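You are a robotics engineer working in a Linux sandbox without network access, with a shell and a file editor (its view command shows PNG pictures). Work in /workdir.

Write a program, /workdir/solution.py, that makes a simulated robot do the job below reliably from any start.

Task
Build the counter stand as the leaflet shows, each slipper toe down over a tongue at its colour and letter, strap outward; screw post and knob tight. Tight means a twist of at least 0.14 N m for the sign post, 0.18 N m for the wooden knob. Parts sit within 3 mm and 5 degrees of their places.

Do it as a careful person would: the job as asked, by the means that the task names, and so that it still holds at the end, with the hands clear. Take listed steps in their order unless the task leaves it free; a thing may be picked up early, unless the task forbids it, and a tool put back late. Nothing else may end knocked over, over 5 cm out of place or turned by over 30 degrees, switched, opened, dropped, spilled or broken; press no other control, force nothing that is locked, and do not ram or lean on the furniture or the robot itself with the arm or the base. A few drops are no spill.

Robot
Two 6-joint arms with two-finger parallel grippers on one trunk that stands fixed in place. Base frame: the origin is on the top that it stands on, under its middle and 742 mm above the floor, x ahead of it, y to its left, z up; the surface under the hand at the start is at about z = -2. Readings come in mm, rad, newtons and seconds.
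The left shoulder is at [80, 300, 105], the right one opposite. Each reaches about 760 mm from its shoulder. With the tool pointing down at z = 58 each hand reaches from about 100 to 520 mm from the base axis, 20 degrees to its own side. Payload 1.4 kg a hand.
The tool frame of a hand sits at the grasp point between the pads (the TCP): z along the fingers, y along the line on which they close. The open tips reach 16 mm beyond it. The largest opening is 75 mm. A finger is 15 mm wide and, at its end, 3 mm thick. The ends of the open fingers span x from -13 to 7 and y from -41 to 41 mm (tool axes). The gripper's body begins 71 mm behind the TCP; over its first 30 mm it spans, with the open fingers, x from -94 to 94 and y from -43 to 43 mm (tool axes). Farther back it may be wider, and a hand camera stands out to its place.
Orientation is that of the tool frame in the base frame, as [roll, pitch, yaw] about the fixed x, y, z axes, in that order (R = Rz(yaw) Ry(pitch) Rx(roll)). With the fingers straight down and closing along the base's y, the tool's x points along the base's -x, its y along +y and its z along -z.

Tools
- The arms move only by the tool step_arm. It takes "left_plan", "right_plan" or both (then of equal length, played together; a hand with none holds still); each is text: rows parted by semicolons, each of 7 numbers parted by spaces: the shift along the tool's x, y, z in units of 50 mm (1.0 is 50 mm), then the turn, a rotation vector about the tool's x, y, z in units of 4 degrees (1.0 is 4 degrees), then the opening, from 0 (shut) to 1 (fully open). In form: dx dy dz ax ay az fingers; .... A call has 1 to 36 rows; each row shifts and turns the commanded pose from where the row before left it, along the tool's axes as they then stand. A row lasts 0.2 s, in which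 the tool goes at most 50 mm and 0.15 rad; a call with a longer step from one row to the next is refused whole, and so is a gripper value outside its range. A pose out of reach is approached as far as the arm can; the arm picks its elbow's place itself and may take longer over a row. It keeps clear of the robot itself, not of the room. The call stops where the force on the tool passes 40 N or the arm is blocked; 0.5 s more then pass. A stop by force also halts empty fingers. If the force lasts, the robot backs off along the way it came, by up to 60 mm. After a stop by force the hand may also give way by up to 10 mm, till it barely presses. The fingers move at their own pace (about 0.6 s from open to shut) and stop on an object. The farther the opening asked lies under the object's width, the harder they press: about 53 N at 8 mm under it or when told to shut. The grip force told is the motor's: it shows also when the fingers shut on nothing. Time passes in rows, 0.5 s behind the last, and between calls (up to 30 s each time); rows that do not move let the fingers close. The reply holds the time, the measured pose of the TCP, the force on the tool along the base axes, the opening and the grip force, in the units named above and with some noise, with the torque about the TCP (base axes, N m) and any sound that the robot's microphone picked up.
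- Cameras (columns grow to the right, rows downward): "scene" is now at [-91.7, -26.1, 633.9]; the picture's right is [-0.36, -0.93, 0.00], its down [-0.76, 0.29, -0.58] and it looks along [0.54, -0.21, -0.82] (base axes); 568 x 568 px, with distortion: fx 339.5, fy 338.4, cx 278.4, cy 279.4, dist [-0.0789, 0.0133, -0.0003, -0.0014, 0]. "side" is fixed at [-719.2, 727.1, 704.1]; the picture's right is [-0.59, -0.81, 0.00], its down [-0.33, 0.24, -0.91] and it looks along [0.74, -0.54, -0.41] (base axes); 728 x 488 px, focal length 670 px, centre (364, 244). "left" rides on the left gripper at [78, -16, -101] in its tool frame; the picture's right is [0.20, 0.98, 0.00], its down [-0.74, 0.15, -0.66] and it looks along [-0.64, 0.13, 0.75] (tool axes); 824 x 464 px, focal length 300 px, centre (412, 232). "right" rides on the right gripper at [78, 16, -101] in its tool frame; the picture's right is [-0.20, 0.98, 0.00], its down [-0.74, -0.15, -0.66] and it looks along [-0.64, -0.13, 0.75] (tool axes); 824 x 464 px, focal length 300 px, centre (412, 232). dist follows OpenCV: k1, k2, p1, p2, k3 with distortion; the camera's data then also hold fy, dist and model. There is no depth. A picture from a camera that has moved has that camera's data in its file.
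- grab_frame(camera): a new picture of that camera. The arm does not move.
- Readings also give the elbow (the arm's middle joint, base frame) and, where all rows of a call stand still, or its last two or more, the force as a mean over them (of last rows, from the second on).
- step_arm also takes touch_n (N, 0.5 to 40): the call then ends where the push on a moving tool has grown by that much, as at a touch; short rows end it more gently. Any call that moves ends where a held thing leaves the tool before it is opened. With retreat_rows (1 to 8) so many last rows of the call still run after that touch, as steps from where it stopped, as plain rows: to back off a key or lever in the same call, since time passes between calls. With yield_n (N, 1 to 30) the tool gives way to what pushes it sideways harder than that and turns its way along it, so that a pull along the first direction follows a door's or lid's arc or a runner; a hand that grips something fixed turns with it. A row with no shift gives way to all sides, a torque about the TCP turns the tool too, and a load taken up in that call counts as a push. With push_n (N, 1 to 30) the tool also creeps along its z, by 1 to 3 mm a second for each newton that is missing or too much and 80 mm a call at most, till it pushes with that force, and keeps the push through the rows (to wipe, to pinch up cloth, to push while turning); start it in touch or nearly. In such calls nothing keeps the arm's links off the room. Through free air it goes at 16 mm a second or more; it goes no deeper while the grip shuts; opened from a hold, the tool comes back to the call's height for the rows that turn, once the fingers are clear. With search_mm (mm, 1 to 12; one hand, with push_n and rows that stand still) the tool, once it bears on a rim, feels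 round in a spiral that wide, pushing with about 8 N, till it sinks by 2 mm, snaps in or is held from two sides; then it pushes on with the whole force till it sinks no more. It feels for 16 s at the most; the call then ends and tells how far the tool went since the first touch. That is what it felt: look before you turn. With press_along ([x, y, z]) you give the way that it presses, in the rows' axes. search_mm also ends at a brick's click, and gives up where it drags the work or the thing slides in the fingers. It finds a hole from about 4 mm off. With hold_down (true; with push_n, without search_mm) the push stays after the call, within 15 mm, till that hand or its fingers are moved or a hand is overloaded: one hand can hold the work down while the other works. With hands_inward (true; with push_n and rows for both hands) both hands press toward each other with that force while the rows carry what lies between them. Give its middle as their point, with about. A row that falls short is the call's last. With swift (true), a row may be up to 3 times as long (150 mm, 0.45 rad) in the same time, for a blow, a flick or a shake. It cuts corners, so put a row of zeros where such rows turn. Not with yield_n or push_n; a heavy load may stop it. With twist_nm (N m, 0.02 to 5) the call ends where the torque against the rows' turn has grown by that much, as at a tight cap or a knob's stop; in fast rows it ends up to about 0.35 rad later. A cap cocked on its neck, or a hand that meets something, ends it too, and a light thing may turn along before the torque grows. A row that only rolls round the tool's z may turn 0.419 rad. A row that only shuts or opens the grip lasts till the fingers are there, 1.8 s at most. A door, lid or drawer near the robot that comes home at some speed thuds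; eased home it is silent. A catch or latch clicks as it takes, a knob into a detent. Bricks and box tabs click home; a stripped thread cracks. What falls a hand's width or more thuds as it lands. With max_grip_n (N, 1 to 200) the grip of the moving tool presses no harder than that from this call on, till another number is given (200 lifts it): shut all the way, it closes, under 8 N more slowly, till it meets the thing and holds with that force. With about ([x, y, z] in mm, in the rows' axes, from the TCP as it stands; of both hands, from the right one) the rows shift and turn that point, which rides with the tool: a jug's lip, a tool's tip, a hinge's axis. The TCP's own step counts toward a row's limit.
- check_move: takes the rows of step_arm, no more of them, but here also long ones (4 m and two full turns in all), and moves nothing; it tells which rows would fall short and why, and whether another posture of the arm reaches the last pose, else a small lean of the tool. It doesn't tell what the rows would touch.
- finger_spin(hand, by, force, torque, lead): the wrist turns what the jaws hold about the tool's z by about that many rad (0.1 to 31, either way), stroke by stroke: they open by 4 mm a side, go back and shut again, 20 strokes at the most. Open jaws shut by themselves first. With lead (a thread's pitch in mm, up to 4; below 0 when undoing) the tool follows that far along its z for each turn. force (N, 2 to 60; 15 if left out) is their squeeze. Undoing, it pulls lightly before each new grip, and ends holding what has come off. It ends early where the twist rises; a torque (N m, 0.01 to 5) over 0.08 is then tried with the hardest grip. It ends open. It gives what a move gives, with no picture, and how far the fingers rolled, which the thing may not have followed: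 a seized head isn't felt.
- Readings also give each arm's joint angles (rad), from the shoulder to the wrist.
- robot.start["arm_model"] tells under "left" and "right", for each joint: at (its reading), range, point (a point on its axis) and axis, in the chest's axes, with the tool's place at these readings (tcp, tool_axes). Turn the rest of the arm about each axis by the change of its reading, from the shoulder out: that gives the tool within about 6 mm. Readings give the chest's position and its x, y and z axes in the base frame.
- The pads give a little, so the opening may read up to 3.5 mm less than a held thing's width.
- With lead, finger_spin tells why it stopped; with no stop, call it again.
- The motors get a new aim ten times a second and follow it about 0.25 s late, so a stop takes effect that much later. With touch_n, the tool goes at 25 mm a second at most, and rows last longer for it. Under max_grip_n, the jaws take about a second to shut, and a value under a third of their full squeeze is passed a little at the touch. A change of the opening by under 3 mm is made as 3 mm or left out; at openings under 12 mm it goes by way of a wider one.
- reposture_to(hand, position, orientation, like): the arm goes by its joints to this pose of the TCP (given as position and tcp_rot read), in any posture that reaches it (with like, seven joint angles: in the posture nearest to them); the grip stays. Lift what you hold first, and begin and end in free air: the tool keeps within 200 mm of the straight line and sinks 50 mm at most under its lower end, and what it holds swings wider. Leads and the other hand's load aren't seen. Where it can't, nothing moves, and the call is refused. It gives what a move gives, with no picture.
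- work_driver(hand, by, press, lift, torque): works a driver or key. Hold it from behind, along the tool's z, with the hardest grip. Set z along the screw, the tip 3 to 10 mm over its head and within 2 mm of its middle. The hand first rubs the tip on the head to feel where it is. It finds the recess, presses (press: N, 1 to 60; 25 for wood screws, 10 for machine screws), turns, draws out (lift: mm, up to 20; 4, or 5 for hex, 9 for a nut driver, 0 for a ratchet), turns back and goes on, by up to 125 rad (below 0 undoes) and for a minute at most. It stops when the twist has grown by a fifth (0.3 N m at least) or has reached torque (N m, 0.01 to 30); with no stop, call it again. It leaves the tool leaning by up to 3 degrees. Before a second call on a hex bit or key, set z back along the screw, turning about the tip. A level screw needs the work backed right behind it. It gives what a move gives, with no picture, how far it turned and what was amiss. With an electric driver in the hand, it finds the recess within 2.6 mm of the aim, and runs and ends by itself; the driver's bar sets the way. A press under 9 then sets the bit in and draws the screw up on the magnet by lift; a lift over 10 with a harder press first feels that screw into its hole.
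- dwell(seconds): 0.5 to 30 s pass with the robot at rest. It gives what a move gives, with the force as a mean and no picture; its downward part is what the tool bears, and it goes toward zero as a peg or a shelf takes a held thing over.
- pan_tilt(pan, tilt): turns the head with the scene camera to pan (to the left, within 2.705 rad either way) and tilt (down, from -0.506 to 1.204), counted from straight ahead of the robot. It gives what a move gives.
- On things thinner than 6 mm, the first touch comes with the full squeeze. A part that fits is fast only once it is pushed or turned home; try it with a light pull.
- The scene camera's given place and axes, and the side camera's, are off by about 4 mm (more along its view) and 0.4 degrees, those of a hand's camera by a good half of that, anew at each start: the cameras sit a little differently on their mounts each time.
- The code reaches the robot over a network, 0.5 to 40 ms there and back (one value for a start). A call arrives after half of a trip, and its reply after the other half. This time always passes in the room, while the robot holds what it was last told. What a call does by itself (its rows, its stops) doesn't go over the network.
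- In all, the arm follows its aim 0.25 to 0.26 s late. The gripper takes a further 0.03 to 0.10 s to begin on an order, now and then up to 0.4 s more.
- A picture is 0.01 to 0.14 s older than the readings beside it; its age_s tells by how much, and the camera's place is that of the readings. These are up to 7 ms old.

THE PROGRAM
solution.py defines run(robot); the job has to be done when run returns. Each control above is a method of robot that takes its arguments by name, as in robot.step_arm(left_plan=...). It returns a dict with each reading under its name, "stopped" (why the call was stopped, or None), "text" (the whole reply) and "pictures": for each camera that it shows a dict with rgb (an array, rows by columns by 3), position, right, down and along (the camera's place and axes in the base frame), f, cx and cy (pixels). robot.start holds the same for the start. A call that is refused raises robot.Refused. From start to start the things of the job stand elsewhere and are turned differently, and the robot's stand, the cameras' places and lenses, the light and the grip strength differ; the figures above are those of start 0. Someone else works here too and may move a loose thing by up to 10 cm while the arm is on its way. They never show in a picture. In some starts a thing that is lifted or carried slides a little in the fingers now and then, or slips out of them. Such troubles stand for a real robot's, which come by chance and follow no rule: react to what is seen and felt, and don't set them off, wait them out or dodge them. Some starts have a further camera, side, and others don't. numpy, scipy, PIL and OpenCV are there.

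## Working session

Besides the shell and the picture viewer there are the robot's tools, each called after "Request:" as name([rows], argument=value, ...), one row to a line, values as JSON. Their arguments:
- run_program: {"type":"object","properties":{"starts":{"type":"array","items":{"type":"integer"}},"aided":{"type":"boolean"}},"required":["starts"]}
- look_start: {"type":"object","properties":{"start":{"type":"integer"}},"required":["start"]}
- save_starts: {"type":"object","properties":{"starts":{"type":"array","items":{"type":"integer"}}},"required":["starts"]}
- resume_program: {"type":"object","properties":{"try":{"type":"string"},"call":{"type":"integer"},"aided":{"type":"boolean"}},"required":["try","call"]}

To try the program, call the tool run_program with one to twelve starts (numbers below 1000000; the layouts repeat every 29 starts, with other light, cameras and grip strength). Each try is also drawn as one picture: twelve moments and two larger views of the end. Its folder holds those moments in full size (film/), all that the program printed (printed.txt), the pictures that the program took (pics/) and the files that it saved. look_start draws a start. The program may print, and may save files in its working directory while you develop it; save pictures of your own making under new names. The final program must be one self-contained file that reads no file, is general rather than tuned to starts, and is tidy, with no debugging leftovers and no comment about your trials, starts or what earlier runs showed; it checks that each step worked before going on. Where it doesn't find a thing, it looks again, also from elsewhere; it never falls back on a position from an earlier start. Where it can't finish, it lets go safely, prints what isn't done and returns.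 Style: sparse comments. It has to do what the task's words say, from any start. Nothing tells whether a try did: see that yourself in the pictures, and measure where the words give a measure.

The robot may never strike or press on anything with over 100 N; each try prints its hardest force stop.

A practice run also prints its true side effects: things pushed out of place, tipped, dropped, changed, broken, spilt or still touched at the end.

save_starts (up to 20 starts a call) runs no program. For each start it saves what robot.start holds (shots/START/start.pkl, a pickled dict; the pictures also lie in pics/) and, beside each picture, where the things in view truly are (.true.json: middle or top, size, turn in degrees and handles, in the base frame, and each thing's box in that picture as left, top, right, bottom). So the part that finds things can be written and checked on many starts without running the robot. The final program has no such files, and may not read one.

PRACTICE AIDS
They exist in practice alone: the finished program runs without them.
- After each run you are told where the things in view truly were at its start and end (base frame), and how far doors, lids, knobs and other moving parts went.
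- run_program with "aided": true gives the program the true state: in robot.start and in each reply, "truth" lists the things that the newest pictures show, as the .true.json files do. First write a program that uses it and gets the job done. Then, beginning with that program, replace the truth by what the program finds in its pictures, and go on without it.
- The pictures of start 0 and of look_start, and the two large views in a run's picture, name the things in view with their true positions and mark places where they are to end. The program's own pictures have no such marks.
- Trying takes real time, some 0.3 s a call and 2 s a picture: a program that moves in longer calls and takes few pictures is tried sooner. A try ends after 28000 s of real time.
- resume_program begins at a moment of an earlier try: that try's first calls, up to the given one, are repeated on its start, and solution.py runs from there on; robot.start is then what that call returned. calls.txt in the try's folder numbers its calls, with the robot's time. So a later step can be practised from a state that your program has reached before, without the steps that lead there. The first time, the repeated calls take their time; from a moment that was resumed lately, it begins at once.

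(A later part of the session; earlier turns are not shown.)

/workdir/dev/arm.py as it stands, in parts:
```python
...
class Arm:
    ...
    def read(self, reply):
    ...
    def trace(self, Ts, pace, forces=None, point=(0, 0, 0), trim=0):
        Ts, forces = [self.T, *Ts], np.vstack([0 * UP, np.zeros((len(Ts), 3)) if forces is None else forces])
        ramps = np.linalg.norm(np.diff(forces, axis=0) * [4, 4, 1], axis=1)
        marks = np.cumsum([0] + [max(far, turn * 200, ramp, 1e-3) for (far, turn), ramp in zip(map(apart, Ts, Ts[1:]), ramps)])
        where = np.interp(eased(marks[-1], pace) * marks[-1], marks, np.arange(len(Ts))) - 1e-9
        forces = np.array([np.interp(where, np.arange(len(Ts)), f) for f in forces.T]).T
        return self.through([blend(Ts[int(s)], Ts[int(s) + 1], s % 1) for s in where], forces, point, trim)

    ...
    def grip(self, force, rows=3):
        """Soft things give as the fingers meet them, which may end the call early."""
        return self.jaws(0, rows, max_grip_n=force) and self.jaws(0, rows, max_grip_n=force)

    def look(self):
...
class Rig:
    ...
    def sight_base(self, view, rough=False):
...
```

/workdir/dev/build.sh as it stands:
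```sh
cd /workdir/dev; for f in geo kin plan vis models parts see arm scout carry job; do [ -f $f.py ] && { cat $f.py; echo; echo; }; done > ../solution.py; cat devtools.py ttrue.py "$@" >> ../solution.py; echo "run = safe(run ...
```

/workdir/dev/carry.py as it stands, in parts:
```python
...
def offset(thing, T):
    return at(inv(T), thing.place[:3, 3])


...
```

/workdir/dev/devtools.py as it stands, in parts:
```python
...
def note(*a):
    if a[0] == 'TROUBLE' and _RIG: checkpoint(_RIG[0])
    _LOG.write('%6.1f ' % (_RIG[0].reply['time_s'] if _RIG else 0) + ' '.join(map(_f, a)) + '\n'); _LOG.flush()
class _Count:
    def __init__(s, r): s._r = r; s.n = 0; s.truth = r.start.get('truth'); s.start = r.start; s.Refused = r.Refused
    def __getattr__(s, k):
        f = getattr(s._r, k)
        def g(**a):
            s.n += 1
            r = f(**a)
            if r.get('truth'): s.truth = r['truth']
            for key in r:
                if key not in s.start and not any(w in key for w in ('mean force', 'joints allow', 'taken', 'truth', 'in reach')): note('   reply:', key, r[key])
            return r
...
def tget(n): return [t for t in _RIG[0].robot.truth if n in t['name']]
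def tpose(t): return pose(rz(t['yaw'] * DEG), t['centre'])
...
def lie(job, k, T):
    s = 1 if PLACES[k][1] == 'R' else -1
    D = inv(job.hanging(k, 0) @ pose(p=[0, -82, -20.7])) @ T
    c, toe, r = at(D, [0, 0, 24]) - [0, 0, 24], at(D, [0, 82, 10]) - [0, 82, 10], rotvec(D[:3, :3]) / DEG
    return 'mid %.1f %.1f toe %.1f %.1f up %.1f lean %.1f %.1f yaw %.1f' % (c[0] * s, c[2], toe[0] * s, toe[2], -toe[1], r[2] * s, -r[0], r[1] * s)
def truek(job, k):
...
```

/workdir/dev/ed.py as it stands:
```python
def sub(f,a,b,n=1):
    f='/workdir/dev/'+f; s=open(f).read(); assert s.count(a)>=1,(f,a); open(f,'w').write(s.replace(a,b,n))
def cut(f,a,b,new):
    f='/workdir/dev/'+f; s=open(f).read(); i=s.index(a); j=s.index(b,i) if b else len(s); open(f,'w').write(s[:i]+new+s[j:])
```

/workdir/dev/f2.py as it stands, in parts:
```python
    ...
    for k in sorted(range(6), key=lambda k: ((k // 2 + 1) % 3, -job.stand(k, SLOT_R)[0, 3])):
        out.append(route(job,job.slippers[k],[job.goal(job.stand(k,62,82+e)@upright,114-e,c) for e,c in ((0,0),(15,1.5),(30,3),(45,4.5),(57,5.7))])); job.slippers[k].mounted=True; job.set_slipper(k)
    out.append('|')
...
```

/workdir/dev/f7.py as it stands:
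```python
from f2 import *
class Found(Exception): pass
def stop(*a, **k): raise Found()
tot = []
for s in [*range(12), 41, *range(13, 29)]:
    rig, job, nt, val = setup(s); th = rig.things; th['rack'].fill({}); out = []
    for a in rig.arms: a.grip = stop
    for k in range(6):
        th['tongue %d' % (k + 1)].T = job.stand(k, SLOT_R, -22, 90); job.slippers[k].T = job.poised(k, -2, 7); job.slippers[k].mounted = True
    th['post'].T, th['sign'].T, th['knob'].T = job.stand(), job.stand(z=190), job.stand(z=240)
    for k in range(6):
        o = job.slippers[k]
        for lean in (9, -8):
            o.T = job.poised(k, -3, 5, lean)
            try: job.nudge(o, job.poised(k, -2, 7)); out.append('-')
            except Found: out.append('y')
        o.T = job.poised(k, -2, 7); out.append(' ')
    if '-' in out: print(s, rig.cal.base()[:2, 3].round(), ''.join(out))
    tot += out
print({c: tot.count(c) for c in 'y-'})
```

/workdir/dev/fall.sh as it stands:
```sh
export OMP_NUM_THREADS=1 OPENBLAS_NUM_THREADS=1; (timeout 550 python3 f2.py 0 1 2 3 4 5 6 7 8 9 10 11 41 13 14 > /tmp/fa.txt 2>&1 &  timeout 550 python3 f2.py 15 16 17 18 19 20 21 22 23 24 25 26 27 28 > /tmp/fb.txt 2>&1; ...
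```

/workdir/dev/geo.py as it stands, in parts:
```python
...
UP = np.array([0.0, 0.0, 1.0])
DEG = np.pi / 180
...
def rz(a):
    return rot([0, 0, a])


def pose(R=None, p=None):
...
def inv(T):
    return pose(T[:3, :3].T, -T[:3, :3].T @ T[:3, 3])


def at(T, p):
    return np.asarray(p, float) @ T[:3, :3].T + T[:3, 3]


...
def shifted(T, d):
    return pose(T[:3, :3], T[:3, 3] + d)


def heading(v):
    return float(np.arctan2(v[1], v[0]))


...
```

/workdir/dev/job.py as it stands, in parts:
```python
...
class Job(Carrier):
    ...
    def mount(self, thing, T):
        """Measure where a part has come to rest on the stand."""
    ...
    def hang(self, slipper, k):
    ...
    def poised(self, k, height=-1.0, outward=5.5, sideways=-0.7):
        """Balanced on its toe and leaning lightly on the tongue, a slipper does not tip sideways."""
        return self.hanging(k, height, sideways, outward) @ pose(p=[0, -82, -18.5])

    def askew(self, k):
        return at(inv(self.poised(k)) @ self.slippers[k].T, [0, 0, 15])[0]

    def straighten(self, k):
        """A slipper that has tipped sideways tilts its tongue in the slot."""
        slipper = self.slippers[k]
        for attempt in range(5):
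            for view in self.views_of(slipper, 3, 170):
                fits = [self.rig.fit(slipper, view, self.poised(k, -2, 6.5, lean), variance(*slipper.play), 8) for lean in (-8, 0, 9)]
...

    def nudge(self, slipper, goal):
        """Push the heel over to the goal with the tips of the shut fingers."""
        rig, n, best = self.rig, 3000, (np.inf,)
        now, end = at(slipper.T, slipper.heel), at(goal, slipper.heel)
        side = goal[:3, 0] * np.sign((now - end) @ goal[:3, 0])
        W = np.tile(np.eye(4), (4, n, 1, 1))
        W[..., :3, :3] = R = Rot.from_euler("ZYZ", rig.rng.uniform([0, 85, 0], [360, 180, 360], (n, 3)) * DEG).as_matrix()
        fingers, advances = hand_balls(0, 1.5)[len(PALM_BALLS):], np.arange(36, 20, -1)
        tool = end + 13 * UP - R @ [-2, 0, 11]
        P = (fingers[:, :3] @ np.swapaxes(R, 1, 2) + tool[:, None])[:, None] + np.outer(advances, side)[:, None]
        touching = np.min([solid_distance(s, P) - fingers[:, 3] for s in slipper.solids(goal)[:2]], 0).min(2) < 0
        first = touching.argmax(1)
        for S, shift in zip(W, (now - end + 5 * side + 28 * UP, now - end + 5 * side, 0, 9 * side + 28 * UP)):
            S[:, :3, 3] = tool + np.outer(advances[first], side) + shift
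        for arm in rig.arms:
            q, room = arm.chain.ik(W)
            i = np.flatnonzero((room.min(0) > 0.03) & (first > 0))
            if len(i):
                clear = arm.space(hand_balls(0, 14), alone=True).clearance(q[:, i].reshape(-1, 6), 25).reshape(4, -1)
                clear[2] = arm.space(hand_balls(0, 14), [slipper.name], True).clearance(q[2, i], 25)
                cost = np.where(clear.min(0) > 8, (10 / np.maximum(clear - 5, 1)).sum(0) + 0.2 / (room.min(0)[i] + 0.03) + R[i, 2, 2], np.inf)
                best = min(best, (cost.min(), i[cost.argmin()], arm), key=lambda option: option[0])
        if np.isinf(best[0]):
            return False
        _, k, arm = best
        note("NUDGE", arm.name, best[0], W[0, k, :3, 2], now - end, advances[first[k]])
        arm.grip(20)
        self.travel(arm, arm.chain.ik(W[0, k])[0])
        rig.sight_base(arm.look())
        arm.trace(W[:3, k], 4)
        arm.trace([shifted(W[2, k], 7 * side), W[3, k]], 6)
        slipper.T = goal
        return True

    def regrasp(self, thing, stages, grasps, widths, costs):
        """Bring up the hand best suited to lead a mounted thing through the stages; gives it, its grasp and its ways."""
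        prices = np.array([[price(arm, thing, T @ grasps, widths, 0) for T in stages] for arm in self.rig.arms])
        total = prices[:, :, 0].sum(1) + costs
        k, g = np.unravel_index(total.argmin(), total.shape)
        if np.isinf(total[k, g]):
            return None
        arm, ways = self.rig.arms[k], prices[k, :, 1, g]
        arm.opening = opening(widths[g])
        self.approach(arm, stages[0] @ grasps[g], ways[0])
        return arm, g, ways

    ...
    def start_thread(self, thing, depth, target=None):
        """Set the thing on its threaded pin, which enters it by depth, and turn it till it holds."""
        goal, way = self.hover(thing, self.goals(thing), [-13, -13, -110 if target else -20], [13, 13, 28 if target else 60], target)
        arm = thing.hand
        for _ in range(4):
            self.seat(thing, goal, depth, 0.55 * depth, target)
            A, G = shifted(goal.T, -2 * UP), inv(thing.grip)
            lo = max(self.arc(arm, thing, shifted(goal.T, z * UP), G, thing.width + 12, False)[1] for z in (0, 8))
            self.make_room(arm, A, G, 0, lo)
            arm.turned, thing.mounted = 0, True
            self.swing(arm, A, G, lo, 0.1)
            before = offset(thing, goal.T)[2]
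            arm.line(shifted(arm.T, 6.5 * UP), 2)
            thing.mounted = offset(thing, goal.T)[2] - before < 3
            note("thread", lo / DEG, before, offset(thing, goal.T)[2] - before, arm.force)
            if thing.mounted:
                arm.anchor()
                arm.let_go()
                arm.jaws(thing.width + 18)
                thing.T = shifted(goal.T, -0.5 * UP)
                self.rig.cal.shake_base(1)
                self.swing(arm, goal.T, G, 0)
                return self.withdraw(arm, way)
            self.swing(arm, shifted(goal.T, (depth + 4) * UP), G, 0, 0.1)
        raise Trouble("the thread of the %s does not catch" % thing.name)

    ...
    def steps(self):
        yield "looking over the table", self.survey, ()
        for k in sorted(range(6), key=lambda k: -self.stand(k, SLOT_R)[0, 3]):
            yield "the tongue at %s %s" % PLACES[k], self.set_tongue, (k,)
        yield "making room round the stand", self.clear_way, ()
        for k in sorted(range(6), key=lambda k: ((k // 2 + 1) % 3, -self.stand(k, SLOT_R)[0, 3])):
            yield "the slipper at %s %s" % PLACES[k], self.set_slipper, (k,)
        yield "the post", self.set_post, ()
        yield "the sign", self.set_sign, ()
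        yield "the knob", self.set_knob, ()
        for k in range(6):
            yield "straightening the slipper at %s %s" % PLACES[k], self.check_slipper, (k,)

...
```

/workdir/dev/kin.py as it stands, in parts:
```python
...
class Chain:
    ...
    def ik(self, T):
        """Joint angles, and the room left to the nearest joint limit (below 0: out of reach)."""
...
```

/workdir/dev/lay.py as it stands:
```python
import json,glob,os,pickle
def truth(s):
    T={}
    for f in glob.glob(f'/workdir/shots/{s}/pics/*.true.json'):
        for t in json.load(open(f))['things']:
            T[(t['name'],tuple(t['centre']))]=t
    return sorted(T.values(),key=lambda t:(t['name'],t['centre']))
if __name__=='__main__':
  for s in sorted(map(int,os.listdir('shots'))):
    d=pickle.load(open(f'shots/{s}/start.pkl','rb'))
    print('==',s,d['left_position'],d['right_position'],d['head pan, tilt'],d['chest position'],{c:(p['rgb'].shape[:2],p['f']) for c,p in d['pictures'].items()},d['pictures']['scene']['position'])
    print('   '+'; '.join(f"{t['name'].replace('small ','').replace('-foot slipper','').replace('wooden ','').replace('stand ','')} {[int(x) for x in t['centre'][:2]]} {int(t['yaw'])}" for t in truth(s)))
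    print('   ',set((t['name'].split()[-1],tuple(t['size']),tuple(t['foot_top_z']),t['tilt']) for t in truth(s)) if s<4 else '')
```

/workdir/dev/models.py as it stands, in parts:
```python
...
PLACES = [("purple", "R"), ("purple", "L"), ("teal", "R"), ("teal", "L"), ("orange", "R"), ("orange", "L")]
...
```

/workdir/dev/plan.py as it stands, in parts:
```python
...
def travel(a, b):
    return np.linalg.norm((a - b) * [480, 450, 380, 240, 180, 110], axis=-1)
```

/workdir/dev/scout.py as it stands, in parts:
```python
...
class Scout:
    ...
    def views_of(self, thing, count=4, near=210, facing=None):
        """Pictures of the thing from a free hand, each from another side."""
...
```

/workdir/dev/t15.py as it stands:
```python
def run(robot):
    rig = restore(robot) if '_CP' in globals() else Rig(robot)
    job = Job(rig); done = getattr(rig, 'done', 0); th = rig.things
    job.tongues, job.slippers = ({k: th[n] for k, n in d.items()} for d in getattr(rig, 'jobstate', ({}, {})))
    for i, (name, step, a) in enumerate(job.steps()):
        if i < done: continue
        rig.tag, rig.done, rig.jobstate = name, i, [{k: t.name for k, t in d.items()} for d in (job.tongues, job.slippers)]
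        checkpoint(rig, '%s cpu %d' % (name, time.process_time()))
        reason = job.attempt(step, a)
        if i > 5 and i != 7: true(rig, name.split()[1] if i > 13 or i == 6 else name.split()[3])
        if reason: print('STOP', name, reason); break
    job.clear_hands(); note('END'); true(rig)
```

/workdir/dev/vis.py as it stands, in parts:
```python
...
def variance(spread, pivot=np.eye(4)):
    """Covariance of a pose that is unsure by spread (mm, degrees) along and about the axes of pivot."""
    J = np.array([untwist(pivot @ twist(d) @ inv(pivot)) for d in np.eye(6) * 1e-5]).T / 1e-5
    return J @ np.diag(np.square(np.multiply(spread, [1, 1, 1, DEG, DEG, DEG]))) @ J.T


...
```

```bash
cd /workdir/dev && cp job.py job_nudge.bak && python3 - <<'EOF'
new = open('job.py').read(); s = open('job_regrasp.bak').read()
a = new[new.index('    def nudge('):new.index('    def regrasp(')]
s = s.replace('    def regrasp(', a + '    def regrasp(', 1)
open('job.py', 'w').write(s)
EOF
cat > e.py <<'EOF'
from ed import *
sub('job.py', '''            if not self.straighten(self.slippers[k], k):''', '''            if abs(self.askew(k)) < 5 or not self.straighten(k):''')
cut('job.py', '    def straighten(self, slipper, k):', '        heel = (slipper.grasps', '''    def askew(self, k):
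        """How far the slipper has tipped toward its little toe."""
        return at(inv(self.poised(k)) @ self.slippers[k].T, [0, 0, 15])[0] * (1 if PLACES[k][1] == "R" else -1)

    def straighten(self, k):
        """Take the slipper by its heel and poise it anew; tells whether a hand can get there."""
        slipper, askew = self.slippers[k], self.askew(k)
''')
cut('job.py', '    def nudge(self, slipper, goal):', '        now, end = at(', '''    def nudge(self, k):
        """Push the heel most of the way back with the tips of the shut fingers; the tongue goes along with it."""
        rig, slipper, askew, n, best = self.rig, self.slippers[k], self.askew(k), 6000, (np.inf,)
        toe, turn = pose(p=[0, 82, 0]), (np.clip(askew, -3, 4) - askew) / 82 * (1 if slipper.foot == "R" else -1)
        goal = slipper.T @ toe @ pose(rz(turn)) @ inv(toe)
''')
sub('job.py', '''        _, k, arm = best
        note("NUDGE", arm.name, best[0], W[0, k, :3, 2], now - end, advances[first[k]])
        arm.grip(20)
        self.travel(arm, arm.chain.ik(W[0, k])[0])
        rig.sight_base(arm.look())
        arm.trace(W[:3, k], 4)
        arm.trace([shifted(W[2, k], 7 * side), W[3, k]], 6)
        slipper.T = goal
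        return True
''', '''        W, arm = W[:, best[1]], best[2]
        note("NUDGE", k, arm.name, best[0], W[0, :3, 2], now - end)
        arm.grip(20)
        self.travel(arm, arm.chain.ik(W[0])[0])
        rig.sight_base(arm.look())
        arm.trace(W[:3], 3)
        arm.trace([shifted(W[2], 9 * side), W[3]], 2.5)
        slipper.T = goal
        return True

    def find_lean(self, k):
        slipper = self.slippers[k]
        for view in self.views_of(slipper, 3, 170):
            fits = [self.rig.fit(slipper, view, self.poised(k, -2, 1.5, lean), variance(*slipper.play), 8) for lean in (-8, 0, 10)]
            fit = max(fits, key=lambda fit: fit.met)
            note("lean?", k, fit.met, fit.share, lie(self, k, fit.T), " true", truek(self, k))
            if fit.met > 60 and fit.share > 0.75:
                slipper.T = fit.T
                return
        self.mount(slipper, slipper.T)

    def straighten_all(self):
        """Work on the post jogs the base, and a slipper that tips sideways tilts its tongue in the slot."""
        places = range(6)
        for k in places:
            if not self.slippers[k].mounted:
                self.hang(self.slippers[k], k)
        for _ in range(3):
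            for k in places:
                self.find_lean(k)
            moved = [k for k in range(6) if abs(self.askew(k)) > 7.5 and (self.straighten(k) or self.nudge(k))]
            places = sorted({(k + step) % 6 for k in moved for step in (-1, 0, 1)})
''')
sub('job.py', '''        tool = end + 13 * UP - R @ [-2, 0, 11]''', '''        tool = end + rig.rng.uniform(12, 19, (n, 1)) * UP - R @ [-2, 0, 11]''')
sub('job.py', 'np.arange(36, 20, -1)', 'np.arange(36, 18, -1.5)')
sub('job.py', 'rig.rng.uniform([0, 85, 0]', 'rig.rng.uniform([0, 80, 0]')
sub('job.py', '(now - end + 5 * side + 28 * UP, now - end + 5 * side, 0, 9 * side + 28 * UP)', '(now - end + 4 * side + 22 * UP, now - end + 4 * side, 0, 12 * side + 22 * UP)')
sub('job.py', '''        yield "the knob", self.set_knob, ()
''', '''        yield "the knob", self.set_knob, ()
        yield "setting the slippers straight", self.straighten_all, ()
''')
sub('job.py', '''            before = offset(thing, goal.T)[2]
''', '''            before = offset(thing, goal.T)[2]
            note("swung")
''')
sub('devtools.py', '''_LOG.flush()
class''', '''_LOG.flush()
    if a[0] in ('seat', 'swung', 'thread', 'stroke', 'sign down', 'SCREW', 'sign off') and JOG and _RIG[0].robot.truth: jog(_RIG[0])
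JOG = False
def jog(rig):
    rig.robot.grab_frame(camera='scene'); Y = ['.'] * 6
    if tget('base'): rig.B0 = shifted(tpose(tget('base')[0]), [0, 0, 8])
    for t in tget('slipper'):
        p = at(inv(rig.B0), t['centre']); k = round(heading(p) / DEG / 60) % 6
        Y[k] = '%d' % round((rz(-k * 60 * DEG) @ p)[1] * (1 if k % 2 else -1))
    note('JOG', *Y, rig.B0[:2, 3], round(heading(rig.B0[:3, 0]) / DEG))
class''')
EOF
python3 e.py; echo "JOG = True" > tjog.py; sed -i 's/o.T = job.poised(k, -3, 5, lean)/o.T = job.poised(k, -3, 1.3, lean)/; s/job.nudge(o, job.poised(k, -2, 7))/job.nudge(k)/; s/job.poised(k, -2, 7)/job.poised(k, -2, 1.6)/' f7.py; (time python3 f7.py) 2>&1 | tail -14; sh build.sh t15.py tjog.py
```

```text
7 [ 538. -187.] yy -y -y yy yy yy 
10 [ 551. -207.] y- y- yy yy yy -y 
{'y': 343, '-': 5}

real	4m29.306s
user	4m9.207s
sys	0m20.702s
```

```bash
cd /workdir/dev && sed -i 's/job.slippers\[k\].mounted=True; job.set_slipper(k)/job.slippers[k].mounted=True; job.slippers[k].T=job.poised(k,-2,1.6)/' f2.py && sh fall.sh | cut -c1-150
```

```text
0 [ 394. -194.] lr[64]l[18]0 r3 NO(inf,1.0) lr[18]1 rl[18]0 l0 | r1/126 r5t r[32]3/113 10s
1 [402. 194.] lr[18]0 r0 lr1 NO(inf,0.7) lr[18]1 l1 | l2/126 l1 l[32]2/119 9s
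2 [ 406. -135.] l[64]r1 rl[18]1 rl4^30 lr[18]1 rl[18]0 l0 | rl[25]r1/126 r[20]l[20]1 r[32]3/119 17s
3 [ 366. -195.] lr1 rl1 l[64]1 NO(inf,0.4) lr[18]1 r1 | r2/125 r2t r5/113 9s
4 [ 360. -126.] rl[64]r[18]0 l[64]r1 rl[64]r2 lr[18]1 rl[18]0 l1 | r2/126 r[20]3t r5/119 12s
5 [519. 129.] lr[18]0 rl[18]0 lr3 rl[18]0 l1 lr[64]l0 | l2/108 r[20]l[20]0 SHIFT20/119 14s
6 [376. 105.] l[64]r[18]1 lrl[18]1 rl4^15 lr[64]l1 rl[18]1 lr[64]l[18]1 | r[25]l1/126 r[20]l[50]1 l[32]2/120 17s
7 [ 538. -187.] lr[18]1 r1 rl[64]r[18]1 lr[18]1 rl[18]1 l1 | r2/108 rl[50]1 SHIFT20/119 11s
8 [355. 122.] l[64]r1 r[64]l1 r[64]l3^15 lr[18]2 rl[18]1 l[64]2 | r[25]l1/132 l[20]3t l[32]3/120 9s
9 [400. 150.] l[64]r[18]0 r1 lr1 rl[18]0 l1 l4^15 | r[25]l1/119 l1 l[32]2/119 8s
10 [ 551. -207.] lr[18]0 r1 l[64]r1 r[64]l[18]1 r[64]l1 l[64]r1 | r2/102 rl[50]1 SHIFT20/114 9s
11 [ 362. -169.] lr2 rl[18]1 NO(inf,0.8) lr[18]2 rl[18]1 l1 | r2/126 r2t r[32]4/114 9s
41 [422. 163.] lr[18]0 l[64]r0 rl[64]r[18]2 lr[18]3^15 rl[18]1 lr[64]l[18]1 | l1/126 l2t l[32]2/120 12s
13 [370. 180.] l[64]r[18]0 lr[18]1 r[64]l3^15 l[64]r1 rl[18]1 lr[64]l[18]2 | l2/126 !50NO(inf,0.9) l5/114 13s
14 [ 369. -143.] lr[18]0 r1 lr1 NO(inf,0.7) rl0 l1 | r1/132 !23SHIFT28 r5/120 12s
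15 [522. 144.] rl[18]0 l1 NO(inf,0.7) l1 lr[64]l4^30 lr[18]3^15 | l2/108 l[20]1 SHIFT20/119 13s
16 [ 390. -157.] r[64]2 l[64]r1 rl4^30 lr[18]1 rl[18]1 l1 | r1/132 r[20]3t r[32]3/119 9s
17 [360. 161.] lr[18]1 r[64]l1 r[64]l3^15 l[64]r1 rl[18]0 lr[64]l[18]1 | r[25]l2/126 l2t l5/114 12s
18 [375. 205.] lr[18]0 l[64]2 r[64]l3^15 lr[64]l[18]1 rl[18]1 lrl[18]1 | r[25]l2/126 l3t l[32]4/113 12s
19 [408. 137.] l[64]r1 rl1 NO(inf,0.7) lr[64]l[18]1 NO(inf,0.7) l[64]4^15 | r[25]l2/120 l2t SHIFT20/120 11s
20 [ 279. -208.] lr[18]1 rl[18]0 rl1 NO(inf,0.7) r[64]l1 l2 | r2/114 !50SHIFT25 SHIFT20/102 13s
21 [418. 173.] lr[18]0 r0 lr2 rl[18]0 l1 lr[18]2 | r[25]l2/125 lr[50]1 l5/119 12s
22 [303. 133.] lr[18]1 r[64]l1 r[64]l2 lr[18]2 rl[18]0 l[64]4^15 | r[25]l2/120 !25SHIFT28 l5/120 12s
23 [368. 265.] rl0 lr2 lr2 rl[64]r[18]0 l[64]r[18]1 l1 | l2/120 l[20]r[20]0 l5/107 11s
24 [393. 236.] l[64]r[18]0 lr[18]1 r[64]l3^15 lr[64]l[18]1 rl[18]1 lr[64]l[18]1 | r[25]l2/126 l3t l5/113 12s
25 [374. 160.] l[64]r1 lr[18]2 r[64]l3^15 lr[18]2 rl[18]1 lr[64]lr[64]LOOP | l2/126 l[20]r[20]1 l5/119 15s
26 [ 344. -181.] r[64]l0 l[64]r1 NO(inf,0.7) r[64]2 rl[18]1 l1 | r2/126 r[20]3t r5/108 8s
27 [287. 230.] lr[18]1 r0 lr1 rl[18]1 lr[18]1 lr[18]2 | l2/113 l1 l[32]5/90 9s
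28 [366. 133.] lr1 rl1 lr1 rl[64]r[18]0 lr[18]1 r0 | l1/126 l[20]r[20]0 l3/119 13s
```

Request:
run_program(starts=[100,101,107,109,94,106,112,90,98,102], aided=true)

```text
start 100: the program ran to its end; ended at 2057 s after 1117 calls; force stops 0; side effects: none; picture: runs/043_start100/film.png
truly, at the start (base frame, mm): stand base middle [370.0, 180.0, 15.0], turned -97.0 degrees; small orange right-foot slipper middle [371.0, -195.0, 19.0], turned -9.0 degrees; small orange left-foot slipper middle [471.0, 594.0, 19.0], turned 177.0 degrees; small purple right-foot slipper middle [157.0, 617.0, 19.0], turned -110.0 degrees; small purple left-foot slipper middle [510.0, -179.0, 19.0], turned -29.0 degrees; small teal right-foot slipper middle [212.0, -186.0, 19.0], turned -124.0 degrees; small teal left-foot slipper middle [339.0, 578.0, 19.0], turned 162.0 degrees; wooden tongue middle [281.0, 378.0, 61.0], turned -76.0 degrees; wooden tongue middle [314.0, 386.0, 61.0], turned -76.0 degrees; wooden tongue middle [353.0, 396.0, 61.0], turned -76.0 degrees; wooden tongue middle [397.0, 407.0, 61.0], turned -76.0 degrees; wooden tongue middle [436.0, 416.0, 61.0], turned -76.0 degrees; wooden tongue middle [469.0, 425.0, 61.0], turned -76.0 degrees; stand sign middle [623.0, 139.0, 20.0], turned 90.0 degrees; sign post middle [483.0, -22.0, 134.0], turned -126.0 degrees; wooden knob middle [127.0, 45.0, 9.0], turned -78.0 degrees
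truly, at the end (base frame, mm): stand base middle [370.0, 180.0, 15.0], turned -97.0 degrees; small orange right-foot slipper middle [292.0, 236.0, 102.0], turned 52.0 degrees; small orange left-foot slipper middle [280.0, 148.0, 100.0], turned 113.0 degrees; small purple right-foot slipper middle [362.0, 85.0, 102.0], turned 173.0 degrees; small purple left-foot slipper middle [447.0, 125.0, 101.0], turned -128.0 degrees; small teal right-foot slipper middle [458.0, 213.0, 101.0], turned -66.0 degrees; small teal left-foot slipper middle [381.0, 274.0, 101.0], turned -7.0 degrees; wooden tongue middle [291.0, 147.0, 62.0], turned -67.0 degrees; wooden tongue middle [380.0, 264.0, 62.0], turned 173.0 degrees; wooden tongue middle [448.0, 212.0, 62.0], turned -67.0 degrees; wooden tongue middle [437.0, 129.0, 62.0], turned -127.0 degrees; wooden tongue middle [360.0, 96.0, 62.0], turned 173.0 degrees; wooden tongue middle [302.0, 231.0, 62.0], turned -127.0 degrees; stand sign middle [369.0, 180.0, 238.0], turned -96.0 degrees; sign post middle [370.0, 180.0, 148.0], turned -91.0 degrees; wooden knob middle [370.0, 180.0, 277.0], turned 40.0 degrees

start 101: the program ran to its end; ended at 2001 s after 1069 calls; force stops 0; side effects: none; picture: runs/043_start101/film.png
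truly, at the start (base frame, mm): stand base middle [369.0, -143.0, 10.0], turned -16.0 degrees; small orange right-foot slipper middle [316.0, -515.0, 14.0], turned -5.0 degrees; small orange left-foot slipper middle [512.0, 229.0, 14.0], turned 176.0 degrees; small purple right-foot slipper middle [280.0, 219.0, 14.0], turned -171.0 degrees; small purple left-foot slipper middle [462.0, -634.0, 14.0], turned 137.0 degrees; small teal right-foot slipper middle [169.0, -434.0, 14.0], turned 106.0 degrees; small teal left-foot slipper middle [407.0, 238.0, 14.0], turned 178.0 degrees; wooden tongue middle [237.0, 86.0, 56.0], turned -100.0 degrees; wooden tongue middle [270.0, 80.0, 56.0], turned -100.0 degrees; wooden tongue middle [310.0, 73.0, 56.0], turned -100.0 degrees; wooden tongue middle [355.0, 66.0, 56.0], turned -100.0 degrees; wooden tongue middle [394.0, 59.0, 56.0], turned -100.0 degrees; wooden tongue middle [428.0, 53.0, 56.0], turned -100.0 degrees; stand sign middle [184.0, -316.0, 15.0], turned 7.0 degrees; sign post middle [376.0, -357.0, 130.0], turned -135.0 degrees; wooden knob middle [176.0, -124.0, 4.0], turned 113.0 degrees
truly, at the end (base frame, mm): stand base middle [370.0, -143.0, 10.0], turned -16.0 degrees; small orange right-foot slipper middle [306.0, -213.0, 96.0], turned 136.0 degrees; small orange left-foot slipper middle [393.0, -235.0, 96.0], turned -167.0 degrees; small purple right-foot slipper middle [458.0, -175.0, 95.0], turned -103.0 degrees; small purple left-foot slipper middle [439.0, -79.0, 96.0], turned -47.0 degrees; small teal right-foot slipper middle [344.0, -52.0, 96.0], turned 16.0 degrees; small teal left-foot slipper middle [279.0, -115.0, 96.0], turned 73.0 degrees; wooden tongue middle [390.0, -225.0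, 57.0], turned -166.0 degrees; wooden tongue middle [348.0, -61.0, 57.0], turned -166.0 degrees; wooden tongue middle [451.0, -166.0, 57.0], turned -106.0 degrees; wooden tongue middle [431.0, -85.0, 57.0], turned -46.0 degrees; wooden tongue middle [309.0, -203.0, 57.0], turned -46.0 degrees; wooden tongue middle [288.0, -120.0, 57.0], turned -106.0 degrees; stand sign middle [370.0, -143.0, 233.0], turned 165.0 degrees; sign post middle [370.0, -143.0, 144.0], turned -62.0 degrees; wooden knob middle [370.0, -143.0, 272.0], turned 161.0 degrees

start 107: the program ran to its end; ended at 2369 s after 1280 calls; force stops 0; side effects: none; picture: runs/043_start107/film.png
truly, at the start (base frame, mm): stand base middle [279.0, -208.0, 18.0], turned -16.0 degrees; small orange right-foot slipper middle [297.0, -601.0, 22.0], turned -7.0 degrees; small orange left-foot slipper middle [471.0, 128.0, 22.0], turned 167.0 degrees; small purple right-foot slipper middle [230.0, 144.0, 22.0], turned 169.0 degrees; small purple left-foot slipper middle [467.0, -647.0, 22.0], turned 141.0 degrees; small teal right-foot slipper middle [55.0, -567.0, 22.0], turned 63.0 degrees; small teal left-foot slipper middle [338.0, 140.0, 22.0], turned -169.0 degrees; wooden tongue middle [286.0, 1.0, 65.0], turned -99.0 degrees; wooden tongue middle [319.0, -4.0, 65.0], turned -99.0 degrees; wooden tongue middle [359.0, -10.0, 65.0], turned -99.0 degrees; wooden tongue middle [404.0, -17.0, 65.0], turned -99.0 degrees; wooden tongue middle [444.0, -23.0, 65.0], turned -99.0 degrees; wooden tongue middle [477.0, -29.0, 65.0], turned -99.0 degrees; stand sign middle [557.0, -250.0, 23.0], turned 111.0 degrees; sign post middle [486.0, -448.0, 138.0], turned -121.0 degrees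; wooden knob middle [140.0, -423.0, 12.0], turned 16.0 degrees
truly, at the end (base frame, mm): stand base middle [279.0, -208.0, 18.0], turned -16.0 degrees; small orange right-foot slipper middle [216.0, -278.0, 104.0], turned 133.0 degrees; small orange left-foot slipper middle [313.0, -296.0, 102.0], turned -174.0 degrees; small purple right-foot slipper middle [368.0, -240.0, 104.0], turned -103.0 degrees; small purple left-foot slipper middle [348.0, -142.0, 105.0], turned -48.0 degrees; small teal right-foot slipper middle [254.0, -116.0, 105.0], turned 14.0 degrees; small teal left-foot slipper middle [186.0, -191.0, 103.0], turned 72.0 degrees; wooden tongue middle [340.0, -149.0, 66.0], turned -46.0 degrees; wooden tongue middle [302.0, -289.0, 67.0], turned -166.0 degrees; wooden tongue middle [360.0, -232.0, 66.0], turned -106.0 degrees; wooden tongue middle [259.0, -125.0, 66.0], turned -166.0 degrees; wooden tongue middle [218.0, -266.0, 66.0], turned -46.0 degrees; wooden tongue middle [197.0, -186.0, 66.0], turned -106.0 degrees; stand sign middle [279.0, -207.0, 242.0], turned 164.0 degrees; sign post middle [279.0, -208.0, 152.0], turned -68.0 degrees; wooden knob middle [279.0, -208.0, 281.0], turned 116.0 degrees
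STOP setting the slippers straight no clear way for the right arm

start 109: the program ran to its end; ended at 1956 s after 1041 calls; force stops 0; side effects: none; picture: runs/043_start109/film.png
truly, at the start (base frame, mm): stand base middle [303.0, 133.0, 11.0], turned -82.0 degrees; small orange right-foot slipper middle [349.0, -294.0, 15.0], turned 3.0 degrees; small orange left-foot slipper middle [384.0, 479.0, 15.0], turned -169.0 degrees; small purple right-foot slipper middle [114.0, 534.0, 15.0], turned -118.0 degrees; small purple left-foot slipper middle [573.0, -242.0, 15.0], turned 60.0 degrees; small teal right-foot slipper middle [166.0, -164.0, 15.0], turned -23.0 degrees; small teal left-foot slipper middle [263.0, 482.0, 15.0], turned -178.0 degrees; wooden tongue middle [162.0, 318.0, 58.0], turned -84.0 degrees; wooden tongue middle [196.0, 322.0, 58.0], turned -84.0 degrees; wooden tongue middle [236.0, 327.0, 58.0], turned -84.0 degrees; wooden tongue middle [281.0, 332.0, 58.0], turned -84.0 degrees; wooden tongue middle [321.0, 336.0, 58.0], turned -84.0 degrees; wooden tongue middle [355.0, 340.0, 58.0], turned -84.0 degrees; stand sign middle [518.0, 148.0, 16.0], turned 24.0 degrees; sign post middle [547.0, 1.0, 131.0], turned -117.0 degrees; wooden knob middle [344.0, -145.0, 5.0], turned -27.0 degrees
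truly, at the end (base frame, mm): stand base middle [303.0, 132.0, 11.0], turned -82.0 degrees; small orange right-foot slipper middle [214.0, 165.0, 97.0], turned 70.0 degrees; small orange left-foot slipper middle [226.0, 78.0, 97.0], turned 127.0 degrees; small purple right-foot slipper middle [324.0, 40.0, 97.0], turned -171.0 degrees; small purple left-foot slipper middle [392.0, 99.0, 97.0], turned -113.0 degrees; small teal right-foot slipper middle [383.0, 183.0, 96.0], turned -46.0 degrees; small teal left-foot slipper middle [293.0, 227.0, 98.0], turned 8.0 degrees; wooden tongue middle [292.0, 216.0, 59.0], turned -172.0 degrees; wooden tongue middle [236.0, 81.0, 59.0], turned -52.0 degrees; wooden tongue middle [224.0, 163.0, 59.0], turned -112.0 degrees; wooden tongue middle [382.0, 101.0, 59.0], turned -112.0 degrees; wooden tongue middle [316.0, 48.0, 59.0], turned -172.0 degrees; wooden tongue middle [371.0, 183.0, 59.0], turned -52.0 degrees; stand sign middle [303.0, 133.0, 234.0], turned 99.0 degrees; sign post middle [303.0, 132.0, 145.0], turned -36.0 degrees; wooden knob middle [303.0, 132.0, 273.0], turned -8.0 degrees

start 94: the program ran to its end; ended at 2235 s after 1216 calls; force stops 0; side effects: none; picture: runs/043_start94/film.png
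truly, at the start (base frame, mm): stand base middle [538.0, -187.0, 19.0], turned -83.0 degrees; small orange right-foot slipper middle [389.0, -574.0, 23.0], turned 16.0 degrees; small orange left-foot slipper middle [455.0, 202.0, 23.0], turned 180.0 degrees; small purple right-foot slipper middle [188.0, 226.0, 23.0], turned -26.0 degrees; small purple left-foot slipper middle [548.0, -430.0, 23.0], turned 175.0 degrees; small teal right-foot slipper middle [173.0, -592.0, 23.0], turned -161.0 degrees; small teal left-foot slipper middle [350.0, 182.0, 23.0], turned -161.0 degrees; wooden tongue middle [209.0, 25.0, 65.0], turned -84.0 degrees; wooden tongue middle [243.0, 28.0, 65.0], turned -84.0 degrees; wooden tongue middle [283.0, 33.0, 65.0], turned -84.0 degrees; wooden tongue middle [328.0, 38.0, 65.0], turned -84.0 degrees; wooden tongue middle [368.0, 42.0, 65.0], turned -84.0 degrees; wooden tongue middle [402.0, 46.0, 65.0], turned -84.0 degrees; stand sign middle [219.0, -414.0, 24.0], turned 75.0 degrees; sign post middle [411.0, -403.0, 138.0], turned -74.0 degrees; wooden knob middle [136.0, -214.0, 13.0], turned -134.0 degrees
truly, at the end (base frame, mm): stand base middle [539.0, -187.0, 19.0], turned -83.0 degrees; small orange right-foot slipper middle [450.0, -152.0, 106.0], turned 67.0 degrees; small orange left-foot slipper middle [462.0, -244.0, 106.0], turned 127.0 degrees; small purple right-foot slipper middle [558.0, -280.0, 104.0], turned -173.0 degrees; small purple left-foot slipper middle [624.0, -227.0, 105.0], turned -113.0 degrees; small teal right-foot slipper middle [614.0, -130.0, 105.0], turned -52.0 degrees; small teal left-foot slipper middle [528.0, -94.0, 106.0], turned 7.0 degrees; wooden tongue middle [549.0, -271.0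, 66.0], turned -173.0 degrees; wooden tongue middle [606.0, -136.0, 66.0], turned -53.0 degrees; wooden tongue middle [616.0, -220.0, 66.0], turned -113.0 degrees; wooden tongue middle [529.0, -103.0, 66.0], turned -173.0 degrees; wooden tongue middle [471.0, -238.0, 66.0], turned -53.0 degrees; wooden tongue middle [460.0, -154.0, 66.0], turned -113.0 degrees; stand sign middle [538.0, -187.0, 242.0], turned -83.0 degrees; sign post middle [539.0, -187.0, 152.0], turned 25.0 degrees; wooden knob middle [539.0, -187.0, 281.0], turned 119.0 degrees

start 106: the program ran to its end; ended at 2111 s after 1158 calls; force stops 0; side effects: none; picture: runs/043_start106/film.png
truly, at the start (base frame, mm): stand base middle [408.0, 137.0, 16.0], turned -85.0 degrees; small orange right-foot slipper middle [370.0, -202.0, 20.0], turned 4.0 degrees; small orange left-foot slipper middle [449.0, 531.0, 20.0], turned 179.0 degrees; small purple right-foot slipper middle [140.0, 550.0, 20.0], turned 171.0 degrees; small purple left-foot slipper middle [566.0, -258.0, 20.0], turned -173.0 degrees; small teal right-foot slipper middle [156.0, -282.0, 20.0], turned 6.0 degrees; small teal left-foot slipper middle [295.0, 517.0, 20.0], turned -179.0 degrees; wooden tongue middle [223.0, 372.0, 62.0], turned -106.0 degrees; wooden tongue middle [256.0, 363.0, 62.0], turned -106.0 degrees; wooden tongue middle [294.0, 352.0, 62.0], turned -106.0 degrees; wooden tongue middle [338.0, 340.0, 62.0], turned -106.0 degrees; wooden tongue middle [377.0, 329.0, 62.0], turned -106.0 degrees; wooden tongue middle [410.0, 320.0, 62.0], turned -106.0 degrees; stand sign middle [164.0, -31.0, 21.0], turned -64.0 degrees; sign post middle [540.0, -63.0, 135.0], turned -123.0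 degrees; wooden knob middle [184.0, 221.0, 10.0], turned -33.0 degrees
truly, at the end (base frame, mm): stand base middle [408.0, 137.0, 16.0], turned -85.0 degrees; small orange right-foot slipper middle [323.0, 180.0, 102.0], turned 65.0 degrees; small orange left-foot slipper middle [329.0, 83.0, 103.0], turned 125.0 degrees; small purple right-foot slipper middle [420.0, 43.0, 101.0], turned -175.0 degrees; small purple left-foot slipper middle [493.0, 95.0, 102.0], turned -116.0 degrees; small teal right-foot slipper middle [485.0, 193.0, 102.0], turned -55.0 degrees; small teal left-foot slipper middle [399.0, 231.0, 102.0], turned 4.0 degrees; wooden tongue middle [331.0, 174.0, 63.0], turned -115.0 degrees; wooden tongue middle [338.0, 90.0, 63.0], turned -55.0 degrees; wooden tongue middle [484.0, 100.0, 63.0], turned -115.0 degrees; wooden tongue middle [415.0, 53.0, 63.0], turned -175.0 degrees; wooden tongue middle [401.0, 221.0, 63.0], turned -175.0 degrees; wooden tongue middle [478.0, 185.0, 63.0], turned -55.0 degrees; stand sign middle [408.0, 138.0, 239.0], turned -84.0 degrees; sign post middle [408.0, 137.0, 149.0], turned -93.0 degrees; wooden knob middle [408.0, 137.0, 278.0], turned -59.0 degrees

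start 112: the program ran to its end; ended at 1922 s after 1027 calls; force stops 0; side effects: none; picture: runs/043_start112/film.png
truly, at the start (base frame, mm): stand base middle [374.0, 160.0, 19.0], turned -89.0 degrees; small orange right-foot slipper middle [362.0, -156.0, 23.0], turned -1.0 degrees; small orange left-foot slipper middle [405.0, 552.0, 23.0], turned -170.0 degrees; small purple right-foot slipper middle [72.0, 539.0, 23.0], turned -32.0 degrees; small purple left-foot slipper middle [532.0, -212.0, 23.0], turned 122.0 degrees; small teal right-foot slipper middle [241.0, -238.0, 23.0], turned 11.0 degrees; small teal left-foot slipper middle [274.0, 562.0, 23.0], turned -141.0 degrees; wooden tongue middle [178.0, 335.0, 66.0], turned -73.0 degrees; wooden tongue middle [211.0, 345.0, 66.0], turned -73.0 degrees; wooden tongue middle [249.0, 356.0, 66.0], turned -73.0 degrees; wooden tongue middle [293.0, 369.0, 66.0], turned -73.0 degrees; wooden tongue middle [331.0, 380.0, 66.0], turned -73.0 degrees; wooden tongue middle [364.0, 390.0, 66.0], turned -73.0 degrees; stand sign middle [165.0, 109.0, 24.0], turned 110.0 degrees; sign post middle [452.0, -78.0, 139.0], turned -56.0 degrees; wooden knob middle [233.0, -98.0, 13.0], turned -125.0 degrees
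truly, at the end (base frame, mm): stand base middle [374.0, 160.0, 19.0], turned -88.0 degrees; small orange right-foot slipper middle [290.0, 204.0, 105.0], turned 61.0 degrees; small orange left-foot slipper middle [292.0, 112.0, 106.0], turned 121.0 degrees; small purple right-foot slipper middle [377.0, 66.0, 105.0], turned -177.0 degrees; small purple left-foot slipper middle [456.0, 114.0, 106.0], turned -120.0 degrees; small teal right-foot slipper middle [456.0, 207.0, 105.0], turned -58.0 degrees; small teal left-foot slipper middle [367.0, 255.0, 105.0], turned 0.0 degrees; wooden tongue middle [302.0, 116.0, 67.0], turned -58.0 degrees; wooden tongue middle [299.0, 200.0, 67.0], turned -118.0 degrees; wooden tongue middle [372.0, 245.0, 67.0], turned 2.0 degrees; wooden tongue middle [448.0, 120.0, 67.0], turned -118.0 degrees; wooden tongue middle [446.0, 205.0, 67.0], turned -58.0 degrees; wooden tongue middle [376.0, 76.0, 67.0], turned -178.0 degrees; stand sign middle [373.0, 160.0, 242.0], turned -87.0 degrees; sign post middle [374.0, 160.0, 153.0], turned 6.0 degrees; wooden knob middle [374.0, 160.0, 281.0], turned -57.0 degrees

start 90: the program ran to its end; ended at 2058 s after 1144 calls; force stops 0; side effects: none; picture: runs/043_start90/film.png
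truly, at the start (base frame, mm): stand base middle [366.0, -195.0, 16.0], turned 89.0 degrees; small orange right-foot slipper middle [363.0, -592.0, 20.0], turned 13.0 degrees; small orange left-foot slipper middle [423.0, 191.0, 20.0], turned -173.0 degrees; small purple right-foot slipper middle [177.0, 185.0, 20.0], turned 176.0 degrees; small purple left-foot slipper middle [581.0, -572.0, 20.0], turned 176.0 degrees; small teal right-foot slipper middle [116.0, -543.0, 20.0], turned -122.0 degrees; small teal left-foot slipper middle [311.0, 170.0, 20.0], turned -163.0 degrees; wooden tongue middle [151.0, -21.0, 62.0], turned -79.0 degrees; wooden tongue middle [184.0, -14.0, 62.0], turned -79.0 degrees; wooden tongue middle [223.0, -6.0, 62.0], turned -79.0 degrees; wooden tongue middle [268.0, 3.0, 62.0], turned -79.0 degrees; wooden tongue middle [308.0, 11.0, 62.0], turned -79.0 degrees; wooden tongue middle [341.0, 18.0, 62.0], turned -79.0 degrees; stand sign middle [343.0, -424.0, 21.0], turned -25.0 degrees; sign post middle [479.0, -396.0, 135.0], turned -80.0 degrees; wooden knob middle [554.0, -371.0, 10.0], turned 130.0 degrees
truly, at the end (base frame, mm): stand base middle [367.0, -195.0, 16.0], turned 89.0 degrees; small orange right-foot slipper middle [444.0, -249.0, 101.0], turned -119.0 degrees; small orange left-foot slipper middle [446.0, -143.0, 101.0], turned -63.0 degrees; small purple right-foot slipper middle [369.0, -100.0, 102.0], turned 0.0 degrees; small purple left-foot slipper middle [286.0, -145.0, 102.0], turned 58.0 degrees; small teal right-foot slipper middle [285.0, -243.0, 102.0], turned 119.0 degrees; small teal left-foot slipper middle [371.0, -289.0, 101.0], turned 173.0 degrees; wooden tongue middle [368.0, -110.0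, 63.0], turned 179.0 degrees; wooden tongue middle [365.0, -279.0, 63.0], turned 179.0 degrees; wooden tongue middle [439.0, -239.0, 63.0], turned -121.0 degrees; wooden tongue middle [441.0, -154.0, 63.0], turned -61.0 degrees; wooden tongue middle [293.0, -236.0, 63.0], turned -61.0 degrees; wooden tongue middle [294.0, -151.0, 63.0], turned -121.0 degrees; stand sign middle [367.0, -194.0, 239.0], turned 88.0 degrees; sign post middle [367.0, -195.0, 150.0], turned -4.0 degrees; wooden knob middle [367.0, -195.0, 278.0], turned 152.0 degrees

start 98: the program ran to its end; ended at 2291 s after 1240 calls; force stops 0; side effects: none; picture: runs/043_start98/film.png
truly, at the start (base frame, mm): stand base middle [362.0, -169.0, 19.0], turned -88.0 degrees; small orange right-foot slipper middle [436.0, -578.0, 23.0], turned -18.0 degrees; small orange left-foot slipper middle [436.0, 260.0, 23.0], turned -176.0 degrees; small purple right-foot slipper middle [173.0, 191.0, 23.0], turned -85.0 degrees; small purple left-foot slipper middle [677.0, -422.0, 23.0], turned -179.0 degrees; small teal right-foot slipper middle [142.0, -592.0, 23.0], turned 12.0 degrees; small teal left-foot slipper middle [335.0, 255.0, 23.0], turned 171.0 degrees; wooden tongue middle [257.0, 55.0, 65.0], turned -97.0 degrees; wooden tongue middle [291.0, 51.0, 65.0], turned -97.0 degrees; wooden tongue middle [331.0, 45.0, 65.0], turned -97.0 degrees; wooden tongue middle [376.0, 39.0, 65.0], turned -97.0 degrees; wooden tongue middle [416.0, 34.0, 65.0], turned -97.0 degrees; wooden tongue middle [450.0, 30.0, 65.0], turned -97.0 degrees; stand sign middle [159.0, -89.0, 24.0], turned 98.0 degrees; sign post middle [568.0, -232.0, 139.0], turned -48.0 degrees; wooden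 knob middle [339.0, -340.0, 13.0], turned 118.0 degrees
truly, at the end (base frame, mm): stand base middle [362.0, -169.0, 19.0], turned -88.0 degrees; small orange right-foot slipper middle [278.0, -124.0, 106.0], turned 62.0 degrees; small orange left-foot slipper middle [280.0, -218.0, 106.0], turned 122.0 degrees; small purple right-foot slipper middle [374.0, -263.0, 104.0], turned -178.0 degrees; small purple left-foot slipper middle [449.0, -207.0, 104.0], turned -120.0 degrees; small teal right-foot slipper middle [445.0, -125.0, 104.0], turned -50.0 degrees; small teal left-foot slipper middle [360.0, -74.0, 106.0], turned 2.0 degrees; wooden tongue middle [365.0, -254.0, 66.0], turned -178.0 degrees; wooden tongue middle [360.0, -84.0, 66.0], turned -178.0 degrees; wooden tongue middle [437.0, -208.0, 66.0], turned -118.0 degrees; wooden tongue middle [434.0, -125.0, 66.0], turned -58.0 degrees; wooden tongue middle [290.0, -213.0, 66.0], turned -58.0 degrees; wooden tongue middle [287.0, -129.0, 66.0], turned -118.0 degrees; stand sign middle [363.0, -169.0, 242.0], turned 92.0 degrees; sign post middle [362.0, -169.0, 153.0], turned -3.0 degrees; wooden knob middle [362.0, -169.0, 281.0], turned 90.0 degrees

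start 102: the program ran to its end; ended at 1989 s after 1087 calls; force stops 0; side effects: none; picture: runs/043_start102/film.png
truly, at the start (base frame, mm): stand base middle [522.0, 144.0, 11.0], turned 179.0 degrees; small orange right-foot slipper middle [352.0, -215.0, 15.0], turned 18.0 degrees; small orange left-foot slipper middle [414.0, 535.0, 15.0], turned 177.0 degrees; small purple right-foot slipper middle [79.0, 501.0, 15.0], turned 110.0 degrees; small purple left-foot slipper middle [623.0, -190.0, 15.0], turned -173.0 degrees; small teal right-foot slipper middle [157.0, -82.0, 15.0], turned -164.0 degrees; small teal left-foot slipper middle [290.0, 516.0, 15.0], turned 174.0 degrees; wooden tongue middle [189.0, 361.0, 57.0], turned -96.0 degrees; wooden tongue middle [223.0, 357.0, 57.0], turned -96.0 degrees; wooden tongue middle [263.0, 353.0, 57.0], turned -96.0 degrees; wooden tongue middle [308.0, 348.0, 57.0], turned -96.0 degrees; wooden tongue middle [348.0, 343.0, 57.0], turned -96.0 degrees; wooden tongue middle [382.0, 339.0, 57.0], turned -96.0 degrees; stand sign middle [305.0, 84.0, 16.0], turned -65.0 degrees; sign post middle [444.0, -57.0, 130.0], turned -73.0 degrees; wooden knob middle [252.0, 199.0, 5.0], turned -147.0 degrees
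truly, at the end (base frame, mm): stand base middle [522.0, 144.0, 11.0], turned 179.0 degrees; small orange right-foot slipper middle [580.0, 219.0, 95.0], turned -23.0 degrees; small orange left-foot slipper middle [475.0, 227.0, 97.0], turned 30.0 degrees; small purple right-foot slipper middle [427.0, 145.0, 98.0], turned 90.0 degrees; small purple left-foot slipper middle [474.0, 63.0, 97.0], turned 150.0 degrees; small teal right-foot slipper middle [571.0, 63.0, 97.0], turned -151.0 degrees; small teal left-foot slipper middle [617.0, 142.0, 97.0], turned -91.0 degrees; wooden tongue middle [437.0, 145.0, 58.0], turned 89.0 degrees; wooden tongue middle [564.0, 71.0, 58.0], turned -151.0 degrees; wooden tongue middle [568.0, 216.0, 59.0], turned 149.0 degrees; wooden tongue middle [607.0, 145.0, 59.0], turned -91.0 degrees; wooden tongue middle [480.0, 218.0, 58.0], turned -151.0 degrees; wooden tongue middle [479.0, 72.0, 58.0], turned 149.0 degrees; stand sign middle [522.0, 144.0, 234.0], turned 0.0 degrees; sign post middle [522.0, 144.0, 145.0], turned -2.0 degrees; wooden knob middle [522.0, 144.0, 273.0], turned 138.0 degrees
```

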